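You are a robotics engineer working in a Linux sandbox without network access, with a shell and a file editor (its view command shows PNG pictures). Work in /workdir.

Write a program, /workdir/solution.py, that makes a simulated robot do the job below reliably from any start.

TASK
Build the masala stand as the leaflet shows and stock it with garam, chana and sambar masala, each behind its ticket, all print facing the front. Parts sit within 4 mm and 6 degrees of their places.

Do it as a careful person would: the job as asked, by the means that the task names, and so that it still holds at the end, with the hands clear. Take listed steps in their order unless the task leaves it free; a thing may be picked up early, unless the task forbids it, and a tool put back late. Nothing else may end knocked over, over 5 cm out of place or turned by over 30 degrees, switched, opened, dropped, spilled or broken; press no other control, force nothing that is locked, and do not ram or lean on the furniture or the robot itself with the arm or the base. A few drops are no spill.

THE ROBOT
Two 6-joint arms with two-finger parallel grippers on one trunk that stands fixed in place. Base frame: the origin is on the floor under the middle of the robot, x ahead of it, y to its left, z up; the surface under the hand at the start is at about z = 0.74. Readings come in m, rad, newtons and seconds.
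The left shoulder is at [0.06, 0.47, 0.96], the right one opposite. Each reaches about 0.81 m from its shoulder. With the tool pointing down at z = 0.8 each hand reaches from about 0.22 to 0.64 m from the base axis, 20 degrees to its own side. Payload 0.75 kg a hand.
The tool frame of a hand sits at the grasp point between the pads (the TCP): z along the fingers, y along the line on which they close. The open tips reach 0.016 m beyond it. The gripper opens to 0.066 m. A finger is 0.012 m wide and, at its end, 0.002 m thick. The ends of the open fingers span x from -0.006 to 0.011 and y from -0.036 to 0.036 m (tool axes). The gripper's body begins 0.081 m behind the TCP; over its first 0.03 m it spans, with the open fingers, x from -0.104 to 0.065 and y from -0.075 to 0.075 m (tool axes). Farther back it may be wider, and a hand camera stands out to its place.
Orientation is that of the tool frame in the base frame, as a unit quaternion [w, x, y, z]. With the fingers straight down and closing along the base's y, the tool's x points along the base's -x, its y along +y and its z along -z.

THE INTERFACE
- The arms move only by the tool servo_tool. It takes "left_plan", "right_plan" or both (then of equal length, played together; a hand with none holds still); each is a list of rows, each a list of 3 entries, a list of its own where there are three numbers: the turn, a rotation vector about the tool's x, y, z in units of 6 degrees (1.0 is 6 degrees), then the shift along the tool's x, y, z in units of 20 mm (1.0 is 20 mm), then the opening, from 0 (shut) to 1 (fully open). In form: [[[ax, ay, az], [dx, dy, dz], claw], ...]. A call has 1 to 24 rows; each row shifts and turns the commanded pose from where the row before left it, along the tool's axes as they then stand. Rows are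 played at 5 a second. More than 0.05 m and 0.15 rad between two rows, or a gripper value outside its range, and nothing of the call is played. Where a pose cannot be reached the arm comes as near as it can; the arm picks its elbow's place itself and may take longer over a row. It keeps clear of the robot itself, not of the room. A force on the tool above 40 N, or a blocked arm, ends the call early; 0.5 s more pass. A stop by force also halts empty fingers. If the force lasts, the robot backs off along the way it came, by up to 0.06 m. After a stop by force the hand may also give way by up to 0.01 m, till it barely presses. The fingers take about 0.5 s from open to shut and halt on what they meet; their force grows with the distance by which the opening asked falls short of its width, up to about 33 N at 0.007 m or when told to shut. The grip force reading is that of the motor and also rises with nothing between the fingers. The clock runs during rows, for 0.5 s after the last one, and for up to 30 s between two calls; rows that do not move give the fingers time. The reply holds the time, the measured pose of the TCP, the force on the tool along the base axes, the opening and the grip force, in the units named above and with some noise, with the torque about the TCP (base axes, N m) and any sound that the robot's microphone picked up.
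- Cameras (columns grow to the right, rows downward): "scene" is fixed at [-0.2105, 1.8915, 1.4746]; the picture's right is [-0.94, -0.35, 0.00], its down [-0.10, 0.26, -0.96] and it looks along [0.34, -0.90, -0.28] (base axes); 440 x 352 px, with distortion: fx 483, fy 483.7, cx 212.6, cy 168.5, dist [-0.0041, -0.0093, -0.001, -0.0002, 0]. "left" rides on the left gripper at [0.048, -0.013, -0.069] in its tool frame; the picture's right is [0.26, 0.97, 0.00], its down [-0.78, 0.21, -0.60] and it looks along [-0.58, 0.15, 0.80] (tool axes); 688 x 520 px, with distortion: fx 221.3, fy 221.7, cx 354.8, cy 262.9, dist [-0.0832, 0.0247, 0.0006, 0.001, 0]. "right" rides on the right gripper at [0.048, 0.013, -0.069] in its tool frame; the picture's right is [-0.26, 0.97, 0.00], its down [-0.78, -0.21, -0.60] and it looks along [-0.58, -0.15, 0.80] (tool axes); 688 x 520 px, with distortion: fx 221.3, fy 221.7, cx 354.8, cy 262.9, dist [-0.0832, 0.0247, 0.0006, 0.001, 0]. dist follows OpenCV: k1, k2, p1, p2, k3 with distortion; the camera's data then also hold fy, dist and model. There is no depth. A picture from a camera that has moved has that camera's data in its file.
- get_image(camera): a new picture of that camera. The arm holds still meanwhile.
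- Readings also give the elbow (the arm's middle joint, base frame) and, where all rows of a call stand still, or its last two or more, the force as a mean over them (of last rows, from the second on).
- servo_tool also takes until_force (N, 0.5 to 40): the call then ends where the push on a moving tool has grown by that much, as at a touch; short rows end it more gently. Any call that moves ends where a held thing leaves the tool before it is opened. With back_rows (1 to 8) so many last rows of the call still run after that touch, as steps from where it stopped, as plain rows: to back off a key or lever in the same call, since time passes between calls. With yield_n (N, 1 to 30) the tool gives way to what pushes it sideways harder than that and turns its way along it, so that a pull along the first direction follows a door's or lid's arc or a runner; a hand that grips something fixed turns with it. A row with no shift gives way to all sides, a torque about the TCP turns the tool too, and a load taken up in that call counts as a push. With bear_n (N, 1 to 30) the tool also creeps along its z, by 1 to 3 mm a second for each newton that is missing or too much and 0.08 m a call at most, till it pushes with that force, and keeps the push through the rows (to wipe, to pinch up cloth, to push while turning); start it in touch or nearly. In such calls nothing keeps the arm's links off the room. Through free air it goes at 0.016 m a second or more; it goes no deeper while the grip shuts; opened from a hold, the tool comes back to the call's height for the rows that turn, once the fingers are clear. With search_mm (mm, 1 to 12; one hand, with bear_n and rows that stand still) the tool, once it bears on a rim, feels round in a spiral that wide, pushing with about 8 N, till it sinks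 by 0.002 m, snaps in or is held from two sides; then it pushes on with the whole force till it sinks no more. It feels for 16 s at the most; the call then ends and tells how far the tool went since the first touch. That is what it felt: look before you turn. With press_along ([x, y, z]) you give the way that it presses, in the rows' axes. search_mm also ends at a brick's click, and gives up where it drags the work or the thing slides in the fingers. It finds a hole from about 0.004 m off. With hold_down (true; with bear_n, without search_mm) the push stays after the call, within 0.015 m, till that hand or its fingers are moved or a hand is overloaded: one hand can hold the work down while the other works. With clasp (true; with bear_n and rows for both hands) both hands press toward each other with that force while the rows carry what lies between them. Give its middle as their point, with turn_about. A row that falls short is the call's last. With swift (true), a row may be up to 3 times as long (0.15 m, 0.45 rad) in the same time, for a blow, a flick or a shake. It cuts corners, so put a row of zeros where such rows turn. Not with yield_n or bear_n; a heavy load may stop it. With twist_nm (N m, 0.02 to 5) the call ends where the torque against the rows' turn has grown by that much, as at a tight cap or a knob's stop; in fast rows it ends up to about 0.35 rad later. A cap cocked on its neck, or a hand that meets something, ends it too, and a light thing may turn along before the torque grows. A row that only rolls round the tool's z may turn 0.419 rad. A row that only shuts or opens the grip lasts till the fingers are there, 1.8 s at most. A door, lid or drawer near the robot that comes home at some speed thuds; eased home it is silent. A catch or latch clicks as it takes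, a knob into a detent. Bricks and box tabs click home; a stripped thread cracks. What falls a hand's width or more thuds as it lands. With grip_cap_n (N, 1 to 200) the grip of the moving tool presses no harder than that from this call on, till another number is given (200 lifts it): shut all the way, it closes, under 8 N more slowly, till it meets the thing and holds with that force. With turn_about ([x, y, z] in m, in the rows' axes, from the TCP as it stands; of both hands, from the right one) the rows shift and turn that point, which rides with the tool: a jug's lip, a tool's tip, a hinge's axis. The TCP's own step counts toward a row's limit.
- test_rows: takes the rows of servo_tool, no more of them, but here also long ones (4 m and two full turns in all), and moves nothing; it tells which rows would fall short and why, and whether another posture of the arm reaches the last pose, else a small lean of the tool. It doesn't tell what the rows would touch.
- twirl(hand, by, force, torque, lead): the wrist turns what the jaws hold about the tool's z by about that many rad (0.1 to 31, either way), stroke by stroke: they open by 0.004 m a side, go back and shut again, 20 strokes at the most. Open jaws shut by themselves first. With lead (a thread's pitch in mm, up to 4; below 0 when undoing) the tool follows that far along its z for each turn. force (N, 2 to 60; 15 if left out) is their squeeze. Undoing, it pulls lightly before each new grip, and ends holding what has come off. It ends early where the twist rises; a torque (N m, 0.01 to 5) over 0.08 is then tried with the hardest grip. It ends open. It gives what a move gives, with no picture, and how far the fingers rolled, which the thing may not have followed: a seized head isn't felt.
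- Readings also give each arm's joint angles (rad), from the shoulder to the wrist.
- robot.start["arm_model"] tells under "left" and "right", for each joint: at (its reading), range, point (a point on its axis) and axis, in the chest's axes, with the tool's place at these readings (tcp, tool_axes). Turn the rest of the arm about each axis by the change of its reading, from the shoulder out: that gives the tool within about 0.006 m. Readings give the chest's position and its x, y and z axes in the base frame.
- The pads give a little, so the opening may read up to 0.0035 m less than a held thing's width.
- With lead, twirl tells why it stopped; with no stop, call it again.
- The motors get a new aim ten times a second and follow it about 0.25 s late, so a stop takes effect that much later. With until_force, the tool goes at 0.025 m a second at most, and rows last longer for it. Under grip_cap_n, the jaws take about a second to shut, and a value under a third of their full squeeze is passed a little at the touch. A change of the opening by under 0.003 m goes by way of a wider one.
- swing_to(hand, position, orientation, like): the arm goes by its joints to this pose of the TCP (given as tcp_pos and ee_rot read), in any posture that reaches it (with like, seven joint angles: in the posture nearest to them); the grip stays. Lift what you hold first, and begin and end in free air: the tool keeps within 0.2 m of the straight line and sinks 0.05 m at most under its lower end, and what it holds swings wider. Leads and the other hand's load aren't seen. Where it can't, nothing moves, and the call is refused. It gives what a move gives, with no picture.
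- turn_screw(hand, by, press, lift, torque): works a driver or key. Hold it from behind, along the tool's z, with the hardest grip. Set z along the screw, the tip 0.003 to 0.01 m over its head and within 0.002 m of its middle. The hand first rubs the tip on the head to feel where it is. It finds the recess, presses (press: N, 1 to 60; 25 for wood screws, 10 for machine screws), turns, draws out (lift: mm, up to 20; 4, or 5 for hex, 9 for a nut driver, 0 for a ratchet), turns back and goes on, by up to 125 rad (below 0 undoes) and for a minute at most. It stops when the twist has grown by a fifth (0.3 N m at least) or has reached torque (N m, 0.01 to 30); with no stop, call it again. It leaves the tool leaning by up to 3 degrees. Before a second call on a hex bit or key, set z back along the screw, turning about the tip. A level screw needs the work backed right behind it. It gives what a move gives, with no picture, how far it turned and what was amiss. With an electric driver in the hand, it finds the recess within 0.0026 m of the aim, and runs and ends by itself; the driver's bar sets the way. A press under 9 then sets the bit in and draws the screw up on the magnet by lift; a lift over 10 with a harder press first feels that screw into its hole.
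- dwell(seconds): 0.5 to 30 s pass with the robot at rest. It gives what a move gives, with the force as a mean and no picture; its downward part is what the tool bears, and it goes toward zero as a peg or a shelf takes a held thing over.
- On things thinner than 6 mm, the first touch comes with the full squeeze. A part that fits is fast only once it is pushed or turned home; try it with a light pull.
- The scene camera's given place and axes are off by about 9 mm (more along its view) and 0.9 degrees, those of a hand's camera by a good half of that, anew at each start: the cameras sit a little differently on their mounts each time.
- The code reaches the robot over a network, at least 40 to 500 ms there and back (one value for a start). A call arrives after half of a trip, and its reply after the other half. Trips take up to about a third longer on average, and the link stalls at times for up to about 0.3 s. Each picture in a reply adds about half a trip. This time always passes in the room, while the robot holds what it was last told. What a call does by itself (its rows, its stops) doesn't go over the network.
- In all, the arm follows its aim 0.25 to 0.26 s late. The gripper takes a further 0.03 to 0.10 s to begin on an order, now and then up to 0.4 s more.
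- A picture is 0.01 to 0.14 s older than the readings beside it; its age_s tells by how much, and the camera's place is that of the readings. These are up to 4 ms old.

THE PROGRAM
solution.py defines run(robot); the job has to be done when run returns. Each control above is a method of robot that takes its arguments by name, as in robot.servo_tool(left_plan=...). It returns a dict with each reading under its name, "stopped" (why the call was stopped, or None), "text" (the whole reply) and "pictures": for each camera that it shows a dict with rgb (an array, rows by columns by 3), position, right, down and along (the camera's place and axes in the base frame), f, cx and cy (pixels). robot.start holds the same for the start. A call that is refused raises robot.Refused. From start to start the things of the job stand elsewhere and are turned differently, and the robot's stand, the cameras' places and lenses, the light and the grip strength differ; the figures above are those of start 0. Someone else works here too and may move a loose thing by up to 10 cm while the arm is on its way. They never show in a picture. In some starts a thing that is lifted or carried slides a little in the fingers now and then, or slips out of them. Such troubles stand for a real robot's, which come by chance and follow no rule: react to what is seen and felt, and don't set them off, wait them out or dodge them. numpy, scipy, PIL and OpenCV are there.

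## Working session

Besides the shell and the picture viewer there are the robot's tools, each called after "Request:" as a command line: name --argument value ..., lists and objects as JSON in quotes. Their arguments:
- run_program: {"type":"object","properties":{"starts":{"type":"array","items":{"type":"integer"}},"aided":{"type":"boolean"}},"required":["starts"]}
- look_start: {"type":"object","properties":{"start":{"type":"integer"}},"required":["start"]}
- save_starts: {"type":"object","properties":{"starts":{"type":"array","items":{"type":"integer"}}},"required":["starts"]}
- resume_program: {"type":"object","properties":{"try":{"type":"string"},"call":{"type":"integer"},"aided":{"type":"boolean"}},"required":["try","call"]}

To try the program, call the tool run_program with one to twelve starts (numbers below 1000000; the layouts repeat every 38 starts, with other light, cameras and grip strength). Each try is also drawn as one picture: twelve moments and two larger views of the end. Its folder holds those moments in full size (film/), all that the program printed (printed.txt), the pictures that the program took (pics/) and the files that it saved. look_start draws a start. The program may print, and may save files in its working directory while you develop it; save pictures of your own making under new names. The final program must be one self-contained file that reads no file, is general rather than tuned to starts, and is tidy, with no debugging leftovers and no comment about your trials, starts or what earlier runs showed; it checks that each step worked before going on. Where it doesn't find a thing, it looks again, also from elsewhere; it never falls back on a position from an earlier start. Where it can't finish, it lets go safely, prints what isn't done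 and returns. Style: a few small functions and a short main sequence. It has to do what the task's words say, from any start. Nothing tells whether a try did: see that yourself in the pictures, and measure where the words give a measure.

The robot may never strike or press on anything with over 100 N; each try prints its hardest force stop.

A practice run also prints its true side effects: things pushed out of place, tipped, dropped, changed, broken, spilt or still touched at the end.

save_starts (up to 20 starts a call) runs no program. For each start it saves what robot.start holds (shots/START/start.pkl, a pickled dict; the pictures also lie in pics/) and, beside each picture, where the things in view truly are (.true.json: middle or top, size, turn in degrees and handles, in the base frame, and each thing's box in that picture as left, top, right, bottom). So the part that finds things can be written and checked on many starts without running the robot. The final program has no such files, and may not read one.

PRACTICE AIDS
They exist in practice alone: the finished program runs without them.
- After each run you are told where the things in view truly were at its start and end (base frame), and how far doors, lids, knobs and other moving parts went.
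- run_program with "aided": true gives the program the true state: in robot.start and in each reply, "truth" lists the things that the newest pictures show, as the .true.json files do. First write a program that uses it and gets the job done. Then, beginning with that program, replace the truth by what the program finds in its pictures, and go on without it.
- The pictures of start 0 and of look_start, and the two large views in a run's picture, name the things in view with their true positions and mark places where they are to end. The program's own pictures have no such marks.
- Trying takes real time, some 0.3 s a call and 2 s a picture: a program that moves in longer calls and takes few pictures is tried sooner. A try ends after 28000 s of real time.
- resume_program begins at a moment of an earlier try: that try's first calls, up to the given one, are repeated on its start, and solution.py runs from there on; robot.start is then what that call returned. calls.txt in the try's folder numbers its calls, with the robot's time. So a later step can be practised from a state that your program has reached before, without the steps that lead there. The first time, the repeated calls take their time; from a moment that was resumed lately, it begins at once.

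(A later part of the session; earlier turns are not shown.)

```bash
cd /workdir; cat > tab.py <<'E'
import json,sys,glob
for s in range(38):
    seen={}
    for c in ['scene','right','left']:
        for t in json.load(open(f'shots/{s}/pics/000_{c}.true.json'))['things']:
            seen[(t['name'],tuple(t['centre']))]=t
    out={}
    for (n,c),t in sorted(seen.items()):
        out.setdefault(n,[]).append((c[0],c[1],t['yaw']))
    def f(n):
        v=out.get(n)
        if not v: return '-'
        return "(%.2f,%5.2f,%4.0f)"%(sum(a[0] for a in v)/len(v),sum(a[1] for a in v)/len(v),v[0][2])
    z=[t['foot_top_z'][0] for (m,c),t in seen.items() if m=='stepped stand base']
    print("%2d"%s,len(seen),z,'B',f('stepped stand base'),'D',f('lane divider'),'P',f('header post'),'S',f('header sign'),'R',f('ticket rail'),'T',f('price ticket'))
E
python3 tab.py
python3 -c "
from PIL import Image
W=Image.new('RGB',(688*3,520*2))
for i,s in enumerate([3,7,8]):
    W.paste(Image.open(f'shots/{s}/pics/000_left.png').rotate(180),(688*i,0))
    W.paste(Image.open(f'shots/{s}/pics/000_right.png').rotate(180),(688*i,520))
W.save('v/a.png')
"
```

```text
 0 16 [0.74] B (0.58,-0.07, -92) D (0.57,-0.33, -91) P (0.46,-0.46, -72) S (0.36,-0.06,-101) R (0.29,-0.05, -90) T (0.34,-0.28, -86)
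 1 16 [0.74] B (0.58, 0.06, -88) D (0.67,-0.21,-101) P (0.51,-0.38,-102) S (0.41, 0.00, -93) R (0.32, 0.09, -90) T (0.39,-0.26, -76)
 2 16 [0.74] B (0.56, 0.14, -91) D (0.63,-0.12, -90) P (0.59,-0.27, -98) S (0.40, 0.13, -87) R (0.33, 0.10, -87) T (0.44,-0.10, -85)
 3 16 [0.74] B (0.59,-0.08, 167) D (0.57,-0.34, -89) P (0.50,-0.48,-101) S (0.34,-0.03, -88) R (0.27,-0.09, -90) T (0.34,-0.38, -58)
 4 16 [0.74] B (0.54, 0.04, -89) D (0.58,-0.24, -97) P (0.42,-0.39, -73) S (0.37, 0.02, -86) R (0.29, 0.03,  94) T (0.38,-0.21, -80)
 5 16 [0.74] B (0.59, 0.08, -96) D (0.56,-0.19, -88) P (0.64,-0.35, -85) S (0.41, 0.08, -87) R (0.34, 0.07,  93) T (0.39,-0.17, -91)
 6 16 [0.74] B (0.56,-0.06, -94) D (0.56,-0.34, -94) P (0.51,-0.47, -97) S (0.35,-0.08, -95) R (0.27,-0.04, -88) T (0.34,-0.31, -63)
 7 16 [0.74] B (0.57, 0.02,  13) D (0.52,-0.23, -90) P (0.61,-0.40, -90) S (0.34, 0.03, -81) R (0.27, 0.02, -91) T (0.33,-0.26, -88)
 8 16 [0.74] B (0.61, 0.02, -12) D (0.56,-0.24, -86) P (0.59,-0.39,-112) S (0.36, 0.04,-100) R (0.28, 0.06, -92) T (0.37,-0.26,-104)
 9 16 [0.74] B (0.64,-0.08, 176) D (0.58,-0.33, -91) P (0.52,-0.46, -93) S (0.34,-0.01, -90) R (0.29,-0.11, -89) T (0.39,-0.35, -60)
10 16 [0.74] B (0.55, 0.01, -80) D (0.53,-0.28, -83) P (0.63,-0.45, -62) S (0.37, 0.03, -91) R (0.30, 0.01, -84) T (0.33,-0.24, -77)
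11 16 [0.74] B (0.56,-0.01,  85) D (0.57,-0.27, -91) P (0.54,-0.44, -93) S (0.39,-0.05, -92) R (0.33,-0.02, -90) T (0.38,-0.28, -82)
12 16 [0.74] B (0.55, 0.15, -98) D (0.53,-0.13, -87) P (0.62,-0.30,-103) S (0.34, 0.15, -88) R (0.29, 0.14, -87) T (0.34,-0.13, -74)
13 16 [0.74] B (0.51, 0.02, -88) D (0.52,-0.23, -91) P (0.63,-0.37, -87) S (0.35, 0.05, -90) R (0.29, 0.02, -89) T (0.34,-0.24, -88)
14 16 [0.74] B (0.63, 0.08,  -3) D (0.62,-0.14, -91) P (0.55,-0.34, -71) S (0.42, 0.05, -93) R (0.34, 0.06, -84) T (0.37,-0.17, -97)
15 16 [0.74] B (0.50,-0.01, -90) D (0.55,-0.29, -91) P (0.44,-0.44,-107) S (0.35, 0.00, -90) R (0.28,-0.00, -85) T (0.34,-0.29, -83)
16 16 [0.74] B (0.57,-0.06, -93) D (0.54,-0.32, -92) P (0.63,-0.47,-110) S (0.37,-0.08, -83) R (0.29,-0.02, -89) T (0.34,-0.29, -86)
17 16 [0.74] B (0.62,-0.04, 178) D (0.66,-0.27, -93) P (0.48,-0.37, -99) S (0.41, 0.01, -91) R (0.35,-0.02, -89) T (0.43,-0.26, -86)
18 16 [0.74] B (0.58,-0.08,-176) D (0.51,-0.31, -90) P (0.51,-0.48,-106) S (0.34,-0.08, -89) R (0.30,-0.08, -90) T (0.32,-0.31, -80)
19 16 [0.74] B (0.52, 0.10, -91) D (0.60,-0.18, -97) P (0.54,-0.31, -90) S (0.35, 0.10, -93) R (0.29, 0.08, -90) T (0.37,-0.21, -69)
20 16 [0.74] B (0.72,-0.24,-179) D (0.57,-0.48, -88) P (0.53,-0.62, -51) S (0.42,-0.17,  65) R (0.30,-0.17,  92) T (0.38,-0.41, -68)
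21 16 [0.74] B (0.52,-0.01, -90) D (0.54,-0.28, -89) P (0.45,-0.43,-101) S (0.35, 0.01, -90) R (0.29, 0.04, -83) T (0.35,-0.30, -99)
22 16 [0.74] B (0.54, 0.08, -90) D (0.56,-0.18, -83) P (0.50,-0.33, -61) S (0.35, 0.08, -92) R (0.29, 0.15, -93) T (0.36,-0.17, -90)
23 16 [0.74] B (0.58, 0.15, -87) D (0.57,-0.12, -85) P (0.68,-0.25, -88) S (0.40, 0.18,  90) R (0.35, 0.20, -88) T (0.38,-0.10, -78)
24 16 [0.74] B (0.55,-0.06, -95) D (0.59,-0.33, -88) P (0.65,-0.47,-105) S (0.35,-0.03, -84) R (0.28,-0.04, -89) T (0.34,-0.36,-118)
25 16 [0.74] B (0.63,-0.11,-180) D (0.66,-0.34, -86) P (0.48,-0.47,-116) S (0.41,-0.05,-101) R (0.32,-0.03,  85) T (0.43,-0.34, -98)
26 16 [0.74] B (0.63, 0.12,   2) D (0.58,-0.12, -82) P (0.60,-0.28,-111) S (0.37, 0.14, -84) R (0.28, 0.16, -92) T (0.37,-0.13,-108)
27 16 [0.74] B (0.56, 0.04, 180) D (0.55,-0.18, -86) P (0.62,-0.34, -74) S (0.35, 0.14, -93) R (0.27, 0.08, -88) T (0.35,-0.23, -90)
28 16 [0.74] B (0.59,-0.06,-177) D (0.58,-0.29, -96) P (0.50,-0.45, -66) S (0.40,-0.05, -91) R (0.34,-0.01, -85) T (0.40,-0.33, -90)
29 16 [0.74] B (0.57, 0.07, -89) D (0.60,-0.23, -90) P (0.52,-0.36,-115) S (0.35, 0.01, -90) R (0.39, 0.06, -91) T (0.33,-0.21, -87)
30 16 [0.74] B (0.54,-0.05, -90) D (0.55,-0.33, -99) P (0.56,-0.51, -62) S (0.38,-0.04, -88) R (0.27,-0.03, -88) T (0.32,-0.27, -82)
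31 16 [0.74] B (0.65,-0.07, 178) D (0.63,-0.30, -87) P (0.66,-0.49,-113) S (0.39,-0.06, -86) R (0.32,-0.04, -86) T (0.37,-0.28,-100)
32 16 [0.74] B (0.53, 0.02, -89) D (0.52,-0.24, -91) P (0.63,-0.40, -84) S (0.36, 0.09, -92) R (0.28, 0.07, -89) T (0.34,-0.22, -95)
33 16 [0.74] B (0.54,-0.01, -92) D (0.52,-0.28, -90) P (0.55,-0.42,-115) S (0.37,-0.04, -88) R (0.32,-0.00, -90) T (0.31,-0.25, -89)
34 16 [0.74] B (0.56, 0.04, 178) D (0.58,-0.21, -90) P (0.53,-0.34, -99) S (0.36, 0.09, -92) R (0.30, 0.08, -87) T (0.40,-0.16,-107)
35 16 [0.74] B (0.57, 0.15, -86) D (0.53,-0.13, -99) P (0.64,-0.29, -64) S (0.37, 0.13, -96) R (0.29, 0.13, -90) T (0.32,-0.14, -84)
36 16 [0.74] B (0.56,-0.10, -89) D (0.61,-0.37, -88) P (0.70,-0.55, -91) S (0.40,-0.15, -91) R (0.34,-0.13, -93) T (0.41,-0.41, -61)
37 16 [0.74] B (0.53, 0.05, -85) D (0.55,-0.22, -93) P (0.67,-0.35, -99) S (0.35, 0.04, -89) R (0.29, 0.07, -91) T (0.33,-0.20,-122)
```

View /workdir/v/a.png

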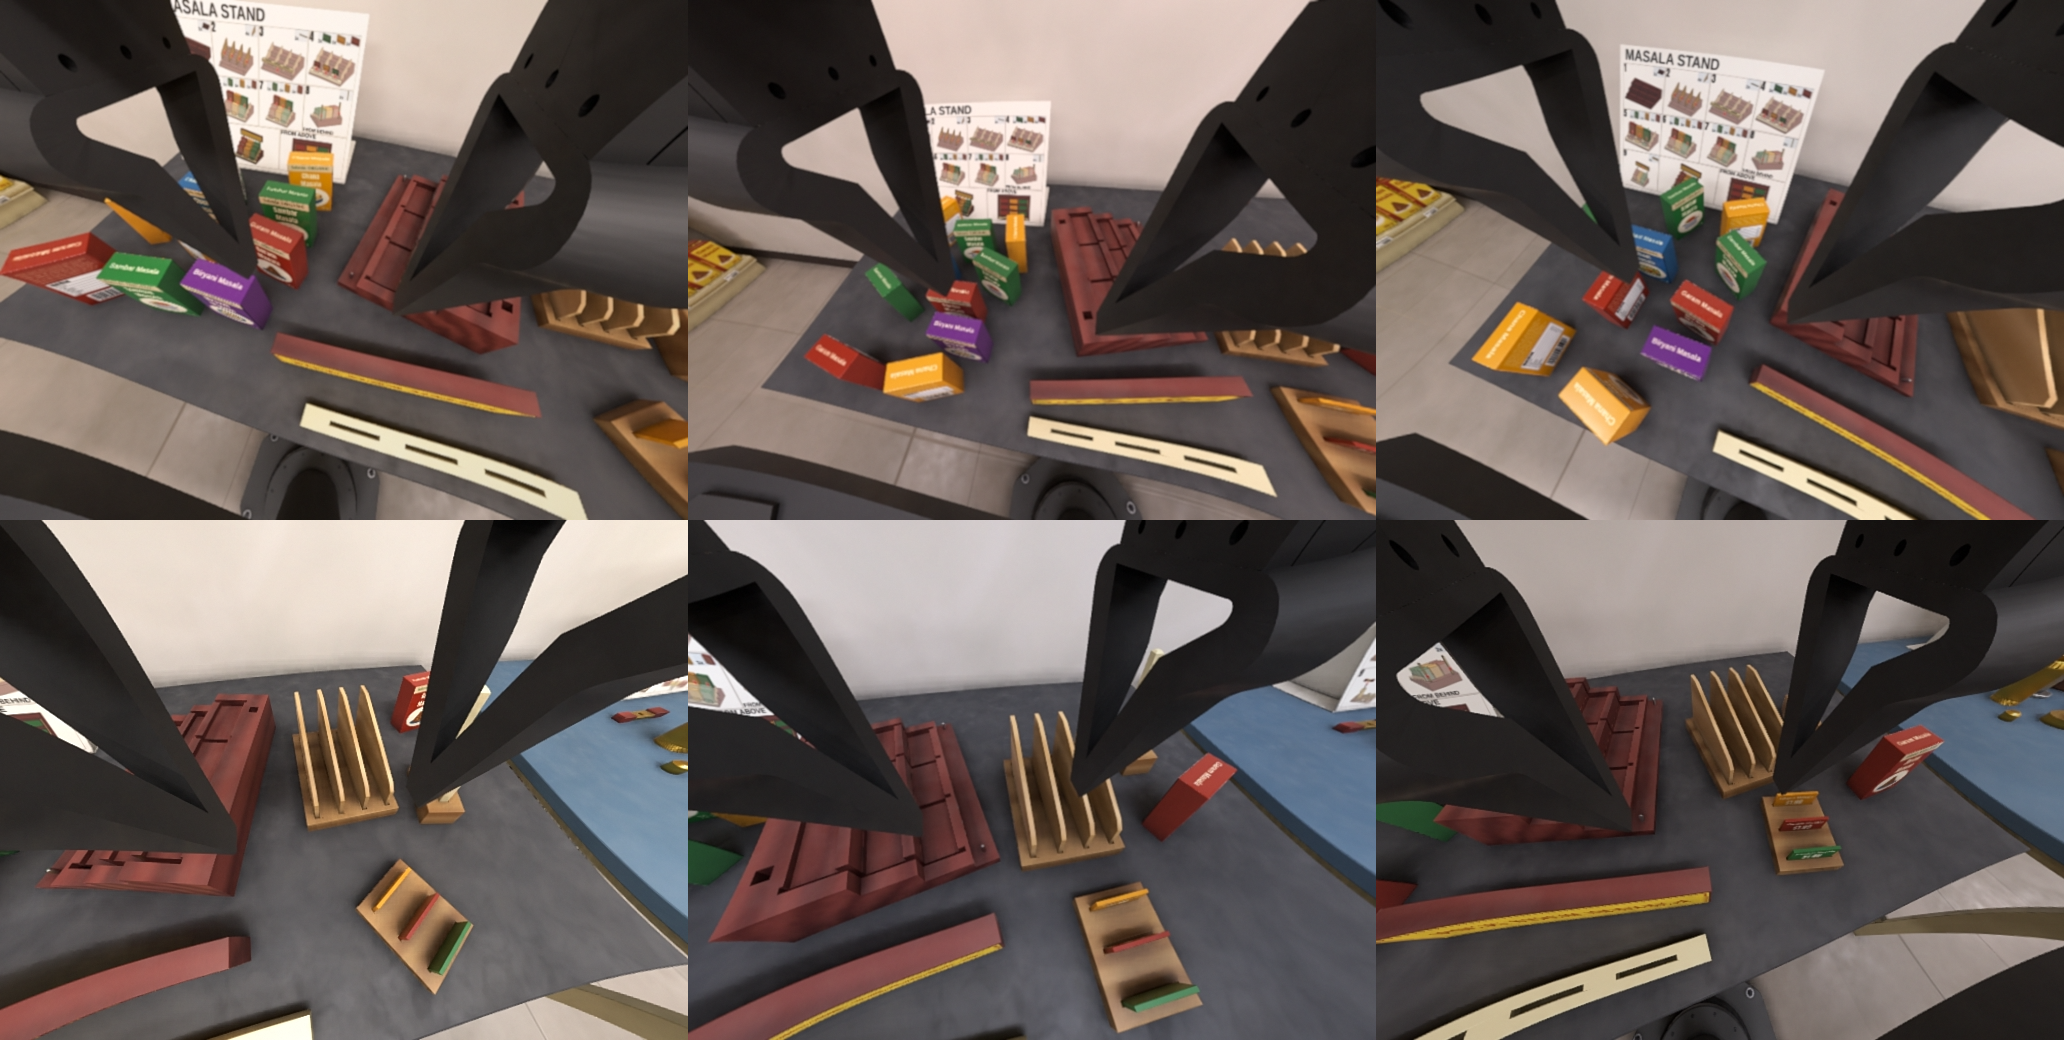

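```bash
cd /workdir; cat > solution.py <<'E'
import numpy as np, os, sys, pickle, time
from scipy.spatial.transform import Rotation as Rot
def R_of(q): return Rot.from_quat([q[1],q[2],q[3],q[0]]).as_matrix()
def q_of(R):
    q=Rot.from_matrix(R).as_quat(); return [float(q[3]),float(q[0]),float(q[1]),float(q[2])]
DOWN=np.diag([-1.,1,-1])
def rz(d): return Rot.from_euler('z',d,degrees=True).as_matrix()
def ry(d): return Rot.from_euler('y',d,degrees=True).as_matrix()
def run(robot):
    print(os.getcwd(), os.listdir('.'), os.path.exists('/workdir/tab.py'), sys.version, os.cpu_count())
    print([m for m in dir(robot) if not m.startswith('_')])
    print(robot.start.get('truth'))
    r=robot.servo_tool(left_plan=[[[0,0,0],[0,0,0],1]])
    print(r['text']); print({k:v for k,v in r.items() if k not in('text','pictures')}); print(r.get('pictures',{}).keys())
    for i in range(3):
        r=robot.servo_tool(left_plan=[[[0,0,0],[0,0,0],1]]); print(r['time_s'],r['left_tcp_pos'],r['left_ee_rot'])
    for i in range(4):
        r=robot.servo_tool(left_plan=[[[0,0,0],[0,0.1,0],1]]); print(r['time_s'],r['left_tcp_pos'],r['left_ee_rot'])
    for i in range(4):
        r=robot.servo_tool(left_plan=[[[0,0,0],[0,-0.1,0],1]]); print(r['time_s'],r['left_tcp_pos'],r['left_ee_rot'])
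    r=robot.test_rows(left_plan=[[[0,0,0],[-30,0,0],1]]); print(r['text'])
    for p,R in [([0.55,0.33,1.02],ry(-35)@DOWN),([0.65,0.33,0.98],ry(-35)@DOWN),([0.68,0.40,0.93],ry(-35)@DOWN)]:
        try:
            r=robot.swing_to(hand='left',position=p,orientation=q_of(R)); print(r['text'])
        except robot.Refused as e: print('refused',e)
        r=robot.get_image(camera='left')
    print(r['text'])
E
```

```text
(no output)
```

Request:
run_program --starts '[0]' --aided true

```text
start 0: the program ran to its end; ended at 14 s after 19 calls; force stops 0; side effects: none; picture: runs/004_start0/film.png
truly, at the start (base frame, m): stepped stand base middle [0.579, -0.065, 0.78], turned -92.0 degrees; lane divider middle [0.576, -0.271, 0.802], turned -91.0 degrees; lane divider middle [0.575, -0.307, 0.802], turned -91.0 degrees; lane divider middle [0.575, -0.343, 0.802], turned -91.0 degrees; lane divider middle [0.574, -0.379, 0.802], turned -91.0 degrees; header post middle [0.434, -0.471, 0.838], turned -72.0 degrees; header post middle [0.482, -0.455, 0.838], turned -72.0 degrees; header sign middle [0.362, -0.059, 0.775], turned -101.0 degrees; ticket rail middle [0.292, -0.05, 0.75], turned -90.0 degrees; price ticket middle [0.34, -0.275, 0.767], turned -86.0 degrees; price ticket middle [0.379, -0.273, 0.767], turned -86.0 degrees; price ticket middle [0.3, -0.278, 0.767], turned -86.0 degrees; organic chana masala box middle [0.296, 0.165, 0.795], turned -133.0 degrees; organic garam masala box middle [0.299, 0.272, 0.795], turned -89.0 degrees; organic sambar masala box middle [0.33, 0.381, 0.795], turned -88.0 degrees; organic garam masala box middle [0.439, 0.216, 0.795], turned -88.0 degrees
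truly, at the end (base frame, m): stepped stand base middle [0.579, -0.065, 0.78], turned -92.0 degrees; lane divider middle [0.576, -0.271, 0.802], turned -91.0 degrees; lane divider middle [0.575, -0.307, 0.802], turned -91.0 degrees; lane divider middle [0.575, -0.343, 0.802], turned -91.0 degrees; lane divider middle [0.574, -0.379, 0.802], turned -91.0 degrees; header post middle [0.434, -0.471, 0.838], turned -72.0 degrees; header post middle [0.482, -0.455, 0.838], turned -72.0 degrees; header sign middle [0.362, -0.059, 0.775], turned -101.0 degrees; ticket rail middle [0.292, -0.05, 0.75], turned -90.0 degrees; price ticket middle [0.34, -0.275, 0.767], turned -86.0 degrees; price ticket middle [0.379, -0.273, 0.767], turned -86.0 degrees; price ticket middle [0.3, -0.278, 0.767], turned -86.0 degrees; organic chana masala box middle [0.296, 0.165, 0.795], turned -133.0 degrees; organic garam masala box middle [0.299, 0.272, 0.795], turned -89.0 degrees; organic sambar masala box middle [0.33, 0.381, 0.795], turned -88.0 degrees; organic garam masala box middle [0.439, 0.216, 0.795], turned -88.0 degrees
6] [-0.01, 0.0, 1.0, 0.014]
8.1 [0.3457, 0.0857, 1.0045] [-0.009, 0.0, 1.0, 0.013]
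8.9 [0.3462, 0.0848, 1.0074] [-0.007, 0.0, 1.0, 0.011]
9.7 [0.3457, 0.0824, 1.0114] [-0.004, 0.001, 1.0, 0.008]
left hand would fall short: row 1 (row 1: the arm is stretched; short by 0.5 m and 0.0 rad; no clear posture reaches the last pose from here)
time_s: 11.4
left_tcp_pos: [0.5504, 0.3274, 1.0001]
left_ee_rot: [0.279, 0.001, 0.96, 0.004]
left_wrist_force: [4.2, -2.2, -0.2]
left_moment: [0.01, 0.09, 0.04]
left_grip_width: 0.066
left_grasp_force: 0.0
left_joint angles: [0.36, 0.202, 0.0, 1.614, -0.272, 0.81, 0.492]
left_elbow: [0.1704, 0.4251, 1.2418]
right_tcp_pos: [0.349, -0.2308, 1.0017]
right_ee_rot: [-0.004, 0.0, 1.0, -0.003]
right_wrist_force: [0.1, 0.3, -0.1]
right_moment: [-0.04, -0.03, 0.0]
right_grip_width: 0.066
right_grasp_force: 0.0
right_joint angles: [0.691, 0.075, 0.0, 1.674, 0.0, 1.403, 0.689]
right_elbow: [0.1217, -0.4203, 1.2548]
chest position: [0.0001, 0.0001, 0.9598]
chest axes: [[1.0, 0.0, 0.0], [0.0, 1.0, 0.0], [0.0, 0.0, 1.0]]
time_s: 12.8
left_tcp_pos: [0.6461, 0.3295, 0.971]
left_ee_rot: [0.29, 0.001, 0.957, 0.001]
left_wrist_force: [-5.9, 2.4, -1.5]
left_moment: [0.0, -0.11, -0.01]
left_grip_width: 0.066
left_grasp_force: 0.1
left_joint angles: [0.288, 0.518, 0.0, 1.232, -0.216, 0.834, 0.384]
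left_elbow: [0.2511, 0.4117, 1.1899]
right_tcp_pos: [0.349, -0.2308, 1.0018]
right_ee_rot: [-0.004, 0.0, 1.0, -0.003]
right_wrist_force: [-0.3, -0.9, -0.8]
right_moment: [0.02, -0.03, 0.03]
right_grip_width: 0.066
right_grasp_force: 0.0
right_joint angles: [0.691, 0.075, 0.0, 1.674, 0.0, 1.403, 0.689]
right_elbow: [0.1217, -0.4203, 1.2548]
chest position: [0.0001, 0.0001, 0.9598]
chest axes: [[1.0, 0.0, 0.0], [0.0, 1.0, 0.0], [0.0, 0.0, 1.0]]
time_s: 13.9
left_tcp_pos: [0.6761, 0.3992, 0.9221]
left_ee_rot: [0.288, 0.001, 0.958, 0.001]
left_wrist_force: [-3.0, 0.7, -0.1]
left_moment: [0.03, 0.09, 0.01]
left_grip_width: 0.066
left_grasp_force: 0.1
left_joint angles: [0.14, 0.618, 0.0, 1.227, -0.12, 0.721, 0.204]
left_elbow: [0.2839, 0.4381, 1.1694]
right_tcp_pos: [0.349, -0.2308, 1.0018]
right_ee_rot: [-0.004, 0.0, 1.0, -0.003]
right_wrist_force: [0.2, 0.0, -0.3]
right_moment: [0.02, -0.01, -0.03]
right_grip_width: 0.066
right_grasp_force: 0.1
right_joint angles: [0.691, 0.075, 0.0, 1.674, 0.0, 1.403, 0.689]
right_elbow: [0.1217, -0.4203, 1.2548]
chest position: [0.0001, 0.0001, 0.9598]
chest axes: [[1.0, 0.0, 0.0], [0.0, 1.0, 0.0], [0.0, 0.0, 1.0]]
taken
```

```bash
cd /workdir; ls runs/004_start0 runs/004_start0/*/; cut -c1-600 runs/004_start0/printed.txt | head -48; cat runs/004_start0/calls.txt | cut -c1-200 | head -30
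```

```text
runs/004_start0:
calls.txt
film
film.png
pics
printed.txt
solution.py

runs/004_start0/film/:
00_0s.png
01_0s.png
02_6s.png
03_6s.png
04_6s.png
05_6s.png
06_11s.png
07_11s.png
08_11s.png
09_11s.png
10_14s.png
11_14s.png

runs/004_start0/pics/:
000_left.json
000_left.png
000_right.json
000_right.png
000_scene.json
000_scene.png
017_left.json
017_left.png
019_left.json
019_left.png
021_left.json
021_left.png
/workdir/runs/004_start0 ['.link', 'solution.py', 'printed.txt', 'pics'] True 3.13.15 (main, Aug  5 2026, 12:25:43) [GCC 15.3.0] 2
['Refused', 'start']
[{'name': 'stepped stand base', 'centre': [0.579, -0.065, 0.78], 'size': [0.32, 0.244, 0.08], 'yaw': -92.0, 'tilt': 0, 'foot_top_z': [0.74, 0.82]}, {'name': 'lane divider', 'centre': [0.576, -0.271, 0.802], 'size': [0.006, 0.17, 0.112], 'yaw': -91.0, 'tilt': 0, 'foot_top_z': [0.746, 0.858]}, {'name': 'lane divider', 'centre': [0.575, -0.307, 0.802], 'size': [0.006, 0.17, 0.112], 'yaw': -91.0, 'tilt': 0, 'foot_top_z': [0.746, 0.858]}, {'name': 'lane divider', 'centre': [0.575, -0.343, 0.802], 'size': [0.006, 0.17, 0.112], 'yaw': -91.0, 'tilt': 0, 'foot_top_z': [0.746, 0.858]}, {'name': 'lane di
time_s: 0.8
left_tcp_pos: [0.3452, 0.0803, 1.0124]
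left_ee_rot: [-0.003, 0.001, 1.0, 0.006]
left_wrist_force: [2.3, -4.0, 2.5]
left_mean force: [1.65, -2.67, 1.42]
left_moment: [0.05, 0.13, 0.01]
left_grip_width: 0.066
left_grasp_force: 0.0
left_joint angles: [0.939, 0.459, 0.0, 1.08, 0.0, 1.618, 0.937]
left_elbow: [0.1732, 0.3203, 1.2017]
right_tcp_pos: [0.3488, -0.2305, 1.0017]
right_ee_rot: [-0.004, 0.0, 1.0, -0.003]
right_wrist_force: [0.1, 0.8, -0.1]
right_mean force: [-0.04, 0.19, 0.21]
right_moment: [-0.02, -0.04, -0.01]
right_grip_width: 0.066
right_grasp_force: 0.0
right_joint angles: [0.693, 0.075, 0.0, 1.674, 0.0, 1.403, 0.691]
right_elbow: [0.1217, -0.4203, 1.2548]
left joints allow a turn about the tool's z of: [3.84, -2.094]
chest position: [0.0001, 0.0001, 0.9598]
chest axes: [[1.0, 0.0, 0.0], [0.0, 1.0, 0.0], [0.0, 0.0, 1.0]]
{'stopped': None, 'time_s': 0.8, 'left_tcp_pos': [0.3452, 0.0803, 1.0124], 'left_ee_rot': [-0.003, 0.001, 1.0, 0.006], 'left_wrist_force': [2.3, -4.0, 2.5], 'left_mean force': [1.65, -2.67, 1.42], 'left_moment': [0.05, 0.13, 0.01], 'left_grip_width': 0.066, 'left_grasp_force': 0.0, 'left_joint angles': [0.939, 0.459, 0.0, 1.08, 0.0, 1.618, 0.937], 'left_elbow': [0.1732, 0.3203, 1.2017], 'right_tcp_pos': [0.3488, -0.2305, 1.0017], 'right_ee_rot': [-0.004, 0.0, 1.0, -0.003], 'right_wrist_force': [0.1, 0.8, -0.1], 'right_mean force': [-0.04, 0.19, 0.21], 'right_moment': [-0.02, -0.04, -0.01], 'ri
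dict_keys([])
1.6 [0.3452, 0.0804, 1.0123] [-0.003, 0.001, 1.0, 0.007]
2.4 [0.3451, 0.0804, 1.0123] [-0.004, 0.001, 1.0, 0.007]
3.2 [0.3451, 0.0804, 1.0122] [-0.004, 0.001, 1.0, 0.007]
4.0 [0.3451, 0.0806, 1.011] [-0.004, 0.001, 1.0, 0.007]
4.8 [0.3441, 0.082, 1.0067] [-0.007, 0.001, 1.0, 0.01]
5.6 [0.3446, 0.084, 1.0039] [-0.009, 0.0, 1.0, 0.013]
6.4 [0.3454, 0.0859, 1.0038] [-0.01, 0.0, 1.0, 0.014]
7.2 [0.3453, 0.0862, 1.0036] [-0.01, 0.0, 1.0, 0.014]
8.1 [0.3457, 0.0857, 1.0045] [-0.009, 0.0, 1.0, 0.013]
8.9 [0.3462, 0.0848, 1.0074] [-0.007, 0.0, 1.0, 0.011]
9.7 [0.3457, 0.0824, 1.0114] [-0.004, 0.001, 1.0, 0.008]
left hand would fall short: row 1 (row 1: the arm is stretched; short by 0.5 m and 0.0 rad; no clear posture reaches the last pose from here)
time_s: 11.4
left_tcp_pos: [0.5504, 0.3274, 1.0001]
left_ee_rot: [0.279, 0.001, 0.96, 0.004]
left_wrist_force: [4.2, -2.2, -0.2]
left_moment: [0.01, 0.09, 0.04]
left_grip_width: 0.066
left_grasp_force: 0.0
left_joint angles: [0.36, 0.202, 0.0, 1.614, -0.272, 0.81, 0.492]
left_elbow: [0.1704, 0.4251, 1.2418]
1 0.8 s servo_tool
2 1.6 s servo_tool
3 2.4 s servo_tool
4 3.2 s servo_tool
5 4.0 s servo_tool
6 4.8 s servo_tool
7 5.6 s servo_tool
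8 6.4 s servo_tool
9 7.2 s servo_tool
10 8.1 s servo_tool
11 8.9 s servo_tool
12 9.7 s servo_tool
13 9.7 s test_rows
14 11.4 s swing_to
15 11.5 s get_image
16 12.8 s swing_to
17 12.9 s get_image
18 13.9 s swing_to
19 14.0 s get_image
```

View /workdir/runs/004_start0/film.png

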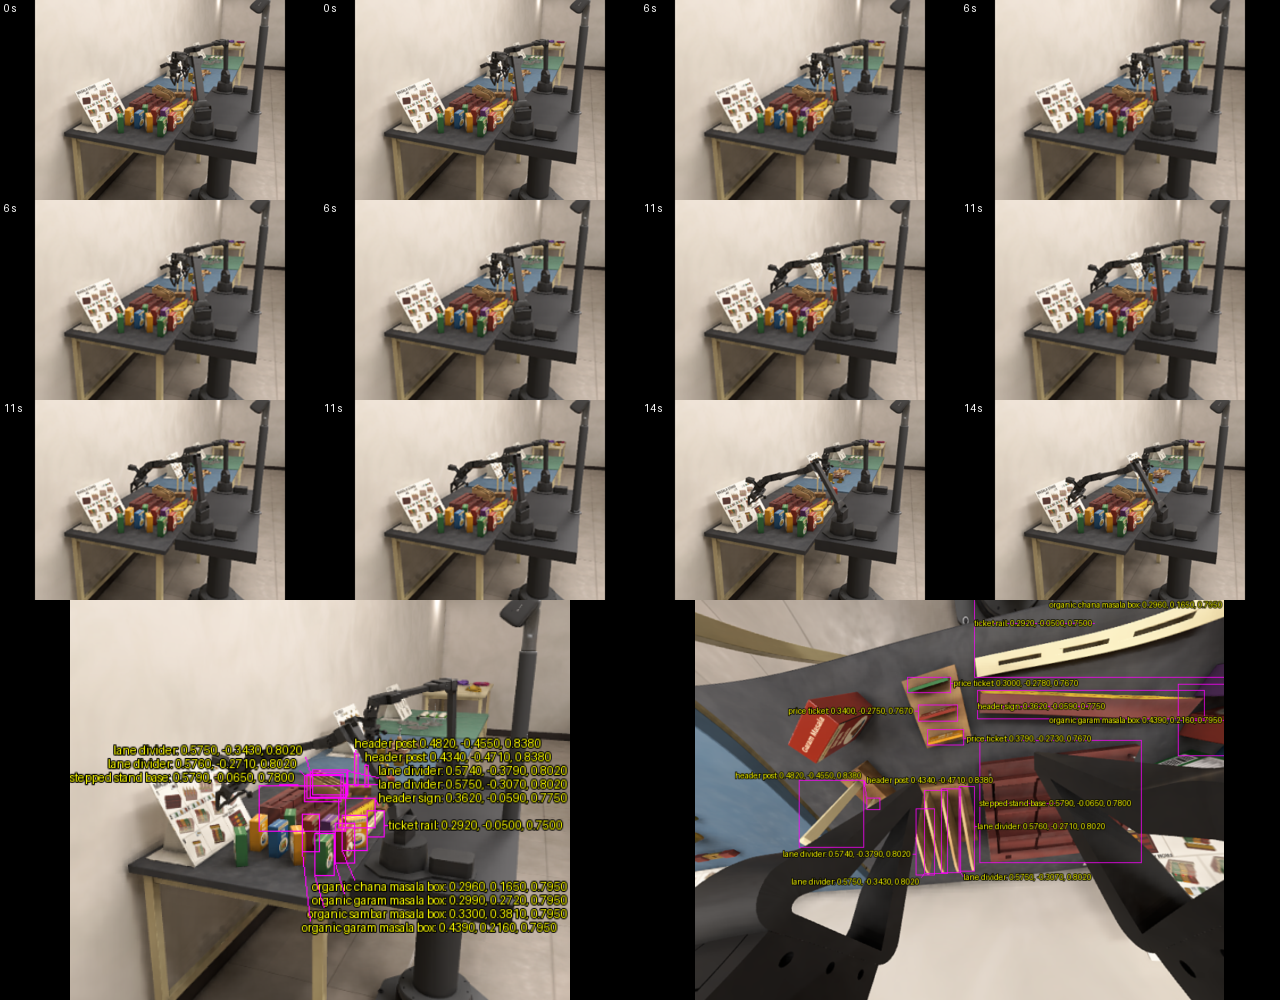

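```bash
cd /workdir; python3 -c "
from PIL import Image
Image.open('runs/004_start0/pics/019_left.png').rotate(180).crop((130,60,560,480)).resize((1290,1260),Image.LANCZOS).save('v/a.png')
Image.open('runs/004_start0/pics/021_left.png').rotate(180).resize((1376,1040),Image.LANCZOS).save('v/b.png')
"
```

```text
(no output)
```

View /workdir/v/a.png

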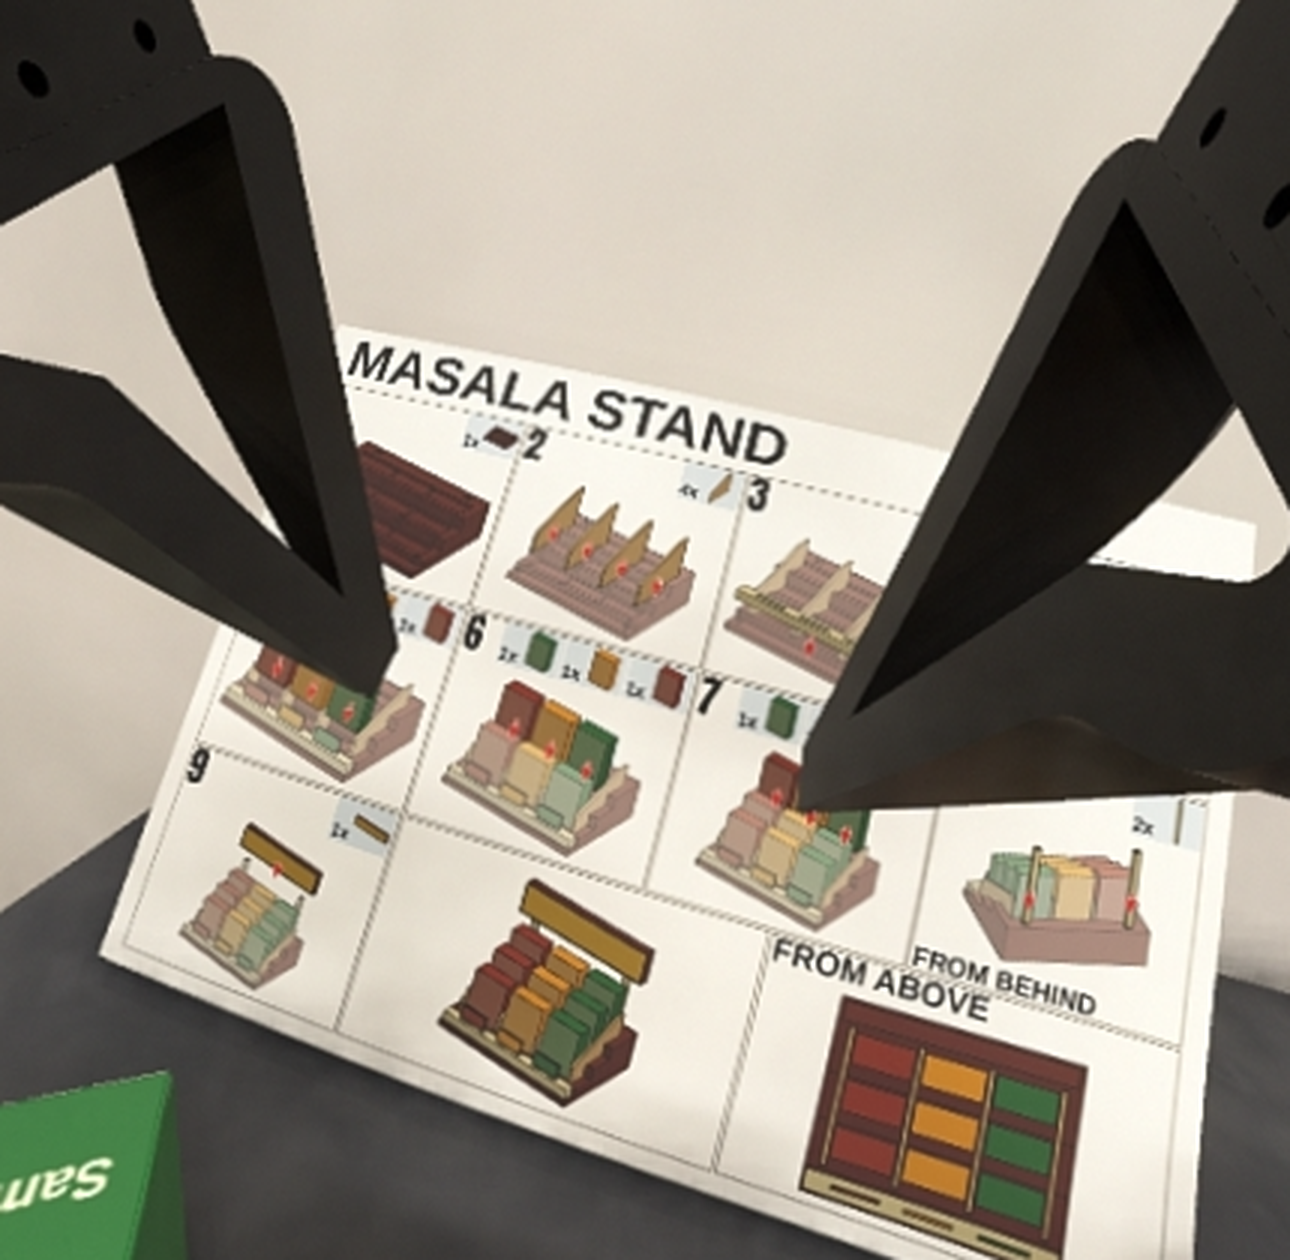

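View /workdir/v/b.png

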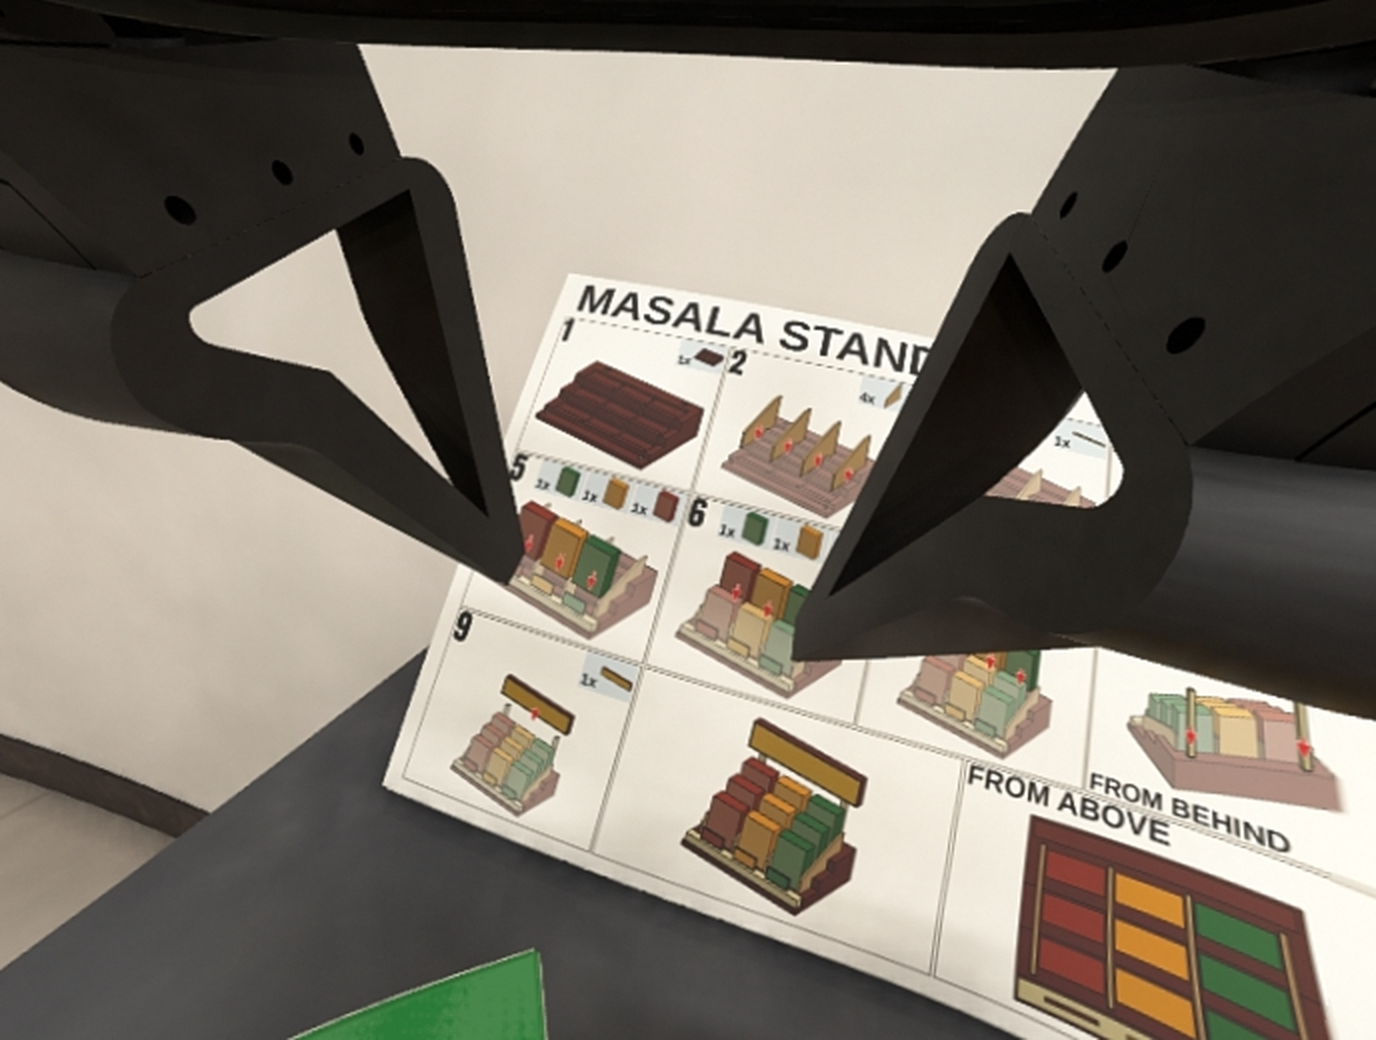

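```bash
cd /workdir
cat > kin.py <<'E'
import numpy as np
from scipy.spatial.transform import Rotation as Rot
def R_of(q): return Rot.from_quat([q[1],q[2],q[3],q[0]]).as_matrix()
def q_of(R):
    q=Rot.from_matrix(R).as_quat(); return [float(q[3]),float(q[0]),float(q[1]),float(q[2])]
def rx(a): c,s=np.cos(a),np.sin(a); return np.array([[1,0,0],[0,c,-s],[0,s,c]])
def ry(a): c,s=np.cos(a),np.sin(a); return np.array([[c,0,s],[0,1,0],[-s,0,c]])
def rz(a): c,s=np.cos(a),np.sin(a); return np.array([[c,-s,0],[s,c,0],[0,0,1]])
def T_(R=np.eye(3),p=(0,0,0)):
    T=np.eye(4);T[:3,:3]=R;T[:3,3]=p;return T
def inv(T): return T_(T[:3,:3].T,-T[:3,:3].T@T[:3,3])
def rv(R): return Rot.from_matrix(R).as_rotvec()
def ex(v): return Rot.from_rotvec(v).as_matrix()
D=np.pi/180
DOWN=np.diag([-1.,1,-1])
SG={'left':-1,'right':1}
LO=np.array([-3.05,-1.81,0.21,-3.05,-1.83,-3.05]);HI=np.array([3.05,1.22,3.1,3.05,2.19,3.05])
def sh(h): return np.array([0.06,-0.47*SG[h],0.96])
def fk(h,q):
    s=SG[h];R=rz(s*q[0])@ry(q[1]);p=sh(h)+R@[0.06,0,0.3]
    R=R@ry(q[2]);p=p+R@[0,0,0.3]
    R=R@rz(s*q[3])@ry(q[4])@rz(s*q[5])
    return T_(R,p+R@[0,0,0.2])
def ik(h,T,flip=False):
    s=SG[h];w=T[:3,3]-0.2*T[:3,2]-sh(h)
    a=np.arctan2(w[1],w[0]);r=np.hypot(w[0],w[1]);d=np.hypot(r,w[2]);L=np.hypot(.06,.3);o=np.arctan2(.06,.3)
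    c=(d*d-L*L-.09)/(2*L*.3)
    if abs(c)>1: return None
    e=np.arccos(c);q2=np.arctan2(r,w[2])-np.arctan2(.3*np.sin(e),L+.3*c)-o;q3=e+o
    M=(rz(a)@ry(q2+q3)).T@T[:3,:3]
    q5=np.arccos(np.clip(M[2,2],-1,1));q4=np.arctan2(M[1,2],M[0,2]);q6=np.arctan2(M[2,1],-M[2,0])
    if flip: q5=-q5;q4-=np.sign(q4)*np.pi;q6-=np.sign(q6)*np.pi
    q=np.array([s*a,q2,q3,s*q4,q5,s*q6])
    return q if (q>=LO).all() and (q<=HI).all() else None
def joints(r,h): return np.array(r[h+'_joint angles'])[[0,1,3,4,5,6]]
def pose(r,h): return T_(R_of(r[h+'_ee_rot']),r[h+'_tcp_pos'])
def campose(p): 
    R=np.array([p['right'],p['down'],p['along']]).T;u,_,v=np.linalg.svd(R);return T_(u@v,p['position'])
E
python3 -c "
from kin import *
import pickle
np.set_printoptions(precision=4,suppress=True)
for s in [0,1,2,3,20]:
  d=pickle.load(open(f'shots/{s}/start.pkl','rb'))
  for h in ['left','right']:
    q=np.array(d['arm_model'][h]['at'])[[0,1,3,4,5,6]];T=fk(h,q);P=pose(d,h);M=inv(P)@campose(d['pictures'][h]);p=d['pictures'][h]
    print(s,h,(T[:3,3]-P[:3,3])*1e3,rv(T[:3,:3].T@P[:3,:3])/D,np.abs(ik(h,T)-q).max().round(6),M[:3,3],rv(M[:3,:3]),p['f'],p['cx'],p['cy'],p['dist'][:2],d['chest position'])
import collections
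for s in range(38):
  d=pickle.load(open(f'shots/{s}/start.pkl','rb'));p=d['pictures']
  print(s,p['scene']['position'],p['scene']['f'],p['scene']['rgb'].shape,p['left']['f'],p['right']['f'],p['left']['rgb'].shape,d['chest position'][2],d['arm_model']['left']['point'][1]) if s%4==0 else 0
"
```

```text
0 left [ 0.3077 -0.3914 -0.4751] [-0.0469 -0.148  -0.0049] 0.0 [ 0.0473 -0.0126 -0.0696] [-0.5419 -0.4174  1.2635] 221.3 354.8 262.9 [-0.0832  0.0247] [0.0001, 0.0001, 0.9598]
0 right [ 0.3014  0.1335 -0.2892] [-0.0587 -0.0131 -0.0128] 0.0 [ 0.0466  0.0132 -0.0691] [-0.448  -0.584   1.7594] 221.3 354.8 262.9 [-0.0832  0.0247] [0.0001, 0.0001, 0.9598]
1 left [ 0.0542 -0.4514 -0.4474] [ 0.0357 -0.1078 -0.0786] 0.0 [ 0.0476 -0.0127 -0.0694] [-0.5437 -0.418   1.2635] 221.3 354.8 262.9 [-0.0832  0.0247] [-0.0, 0.0001, 0.9598]
1 right [ 0.0153  0.3529 -0.4017] [ 0.0128 -0.0461 -0.0214] 0.0 [ 0.0473  0.0121 -0.0691] [-0.4483 -0.5835  1.7585] 221.3 354.8 262.9 [-0.0832  0.0247] [-0.0, 0.0001, 0.9598]
2 left [ 0.453  -0.2798 -0.4456] [-0.0603 -0.0461 -0.0601] 0.0 [ 0.0481 -0.0125 -0.0695] [-0.5429 -0.4184  1.2621] 221.3 354.8 262.9 [-0.0832  0.0247] [0.0002, 0.0, 0.9599]
2 right [ 0.0826 -0.4227 -0.1717] [-0.0074  0.0116  0.0115] 0.0 [ 0.0486  0.0129 -0.0694] [-0.4498 -0.5826  1.7572] 221.3 354.8 262.9 [-0.0832  0.0247] [0.0002, 0.0, 0.9599]
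3 left [ 0.154  -0.3326 -0.5732] [ 0.011  -0.0262 -0.1143] 0.0 [ 0.0476 -0.0126 -0.0694] [-0.545  -0.4181  1.2652] 221.3 354.8 262.9 [-0.0832  0.0247] [0.0001, -0.0001, 0.9599]
3 right [ 0.3256  0.1314 -0.3745] [-0.0034 -0.0909  0.009 ] 0.0 [ 0.0468  0.0128 -0.0692] [-0.4477 -0.5808  1.7601] 221.3 354.8 262.9 [-0.0832  0.0247] [0.0001, -0.0001, 0.9599]
20 left [-0.0338 -0.2232 -0.3802] [ 0.0118 -0.0446  0.0106] 0.0 [ 0.0476 -0.0125 -0.0697] [-0.5435 -0.4179  1.264 ] 221.3 354.8 262.9 [-0.0832  0.0247] [-0.0001, -0.0, 0.96]
20 right [ 0.4828  0.2031 -0.1421] [0.0175 0.0259 0.0094] 0.0 [ 0.0469  0.0133 -0.0693] [-0.4485 -0.5834  1.7601] 221.3 354.8 262.9 [-0.0832  0.0247] [-0.0001, -0.0, 0.96]
0 [-0.2105  1.8915  1.4746] 483.0 (352, 440, 3) 221.3 221.3 (520, 688, 3) 0.9598 [0.06, 0.47, 0.0]
4 [-0.1243  1.5935  1.3496] 483.0 (352, 440, 3) 221.3 221.3 (520, 688, 3) 0.9599 [0.06, 0.47, 0.0]
8 [-0.3203  2.4904  1.4681] 483.0 (352, 440, 3) 221.3 221.3 (520, 688, 3) 0.9602 [0.06, 0.47, 0.0]
12 [-1.1414  1.2734  2.3289] 483.0 (352, 440, 3) 221.3 221.3 (520, 688, 3) 0.9599 [0.06, 0.47, 0.0]
16 [-0.2556  1.871   1.5922] 483.0 (352, 440, 3) 221.3 221.3 (520, 688, 3) 0.9601 [0.06, 0.47, 0.0]
20 [-0.0216  0.5953  2.2437] 483.0 (352, 440, 3) 221.3 221.3 (520, 688, 3) 0.96 [0.06, 0.47, 0.0]
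24 [0.176  1.0755 1.3045] 425.4 (352, 440, 3) 221.3 221.3 (520, 688, 3) 0.96 [0.06, 0.47, 0.0]
28 [-0.061   1.9554  1.3896] 483.0 (352, 440, 3) 221.3 221.3 (520, 688, 3) 0.9601 [0.06, 0.47, 0.0]
32 [-0.0514  0.9302  2.1059] 483.0 (352, 440, 3) 221.3 221.3 (520, 688, 3) 0.9599 [0.06, 0.47, 0.0]
36 [-0.2456  1.876   1.31  ] 483.0 (352, 440, 3) 221.3 221.3 (520, 688, 3) 0.96 [0.06, 0.47, 0.0]
```

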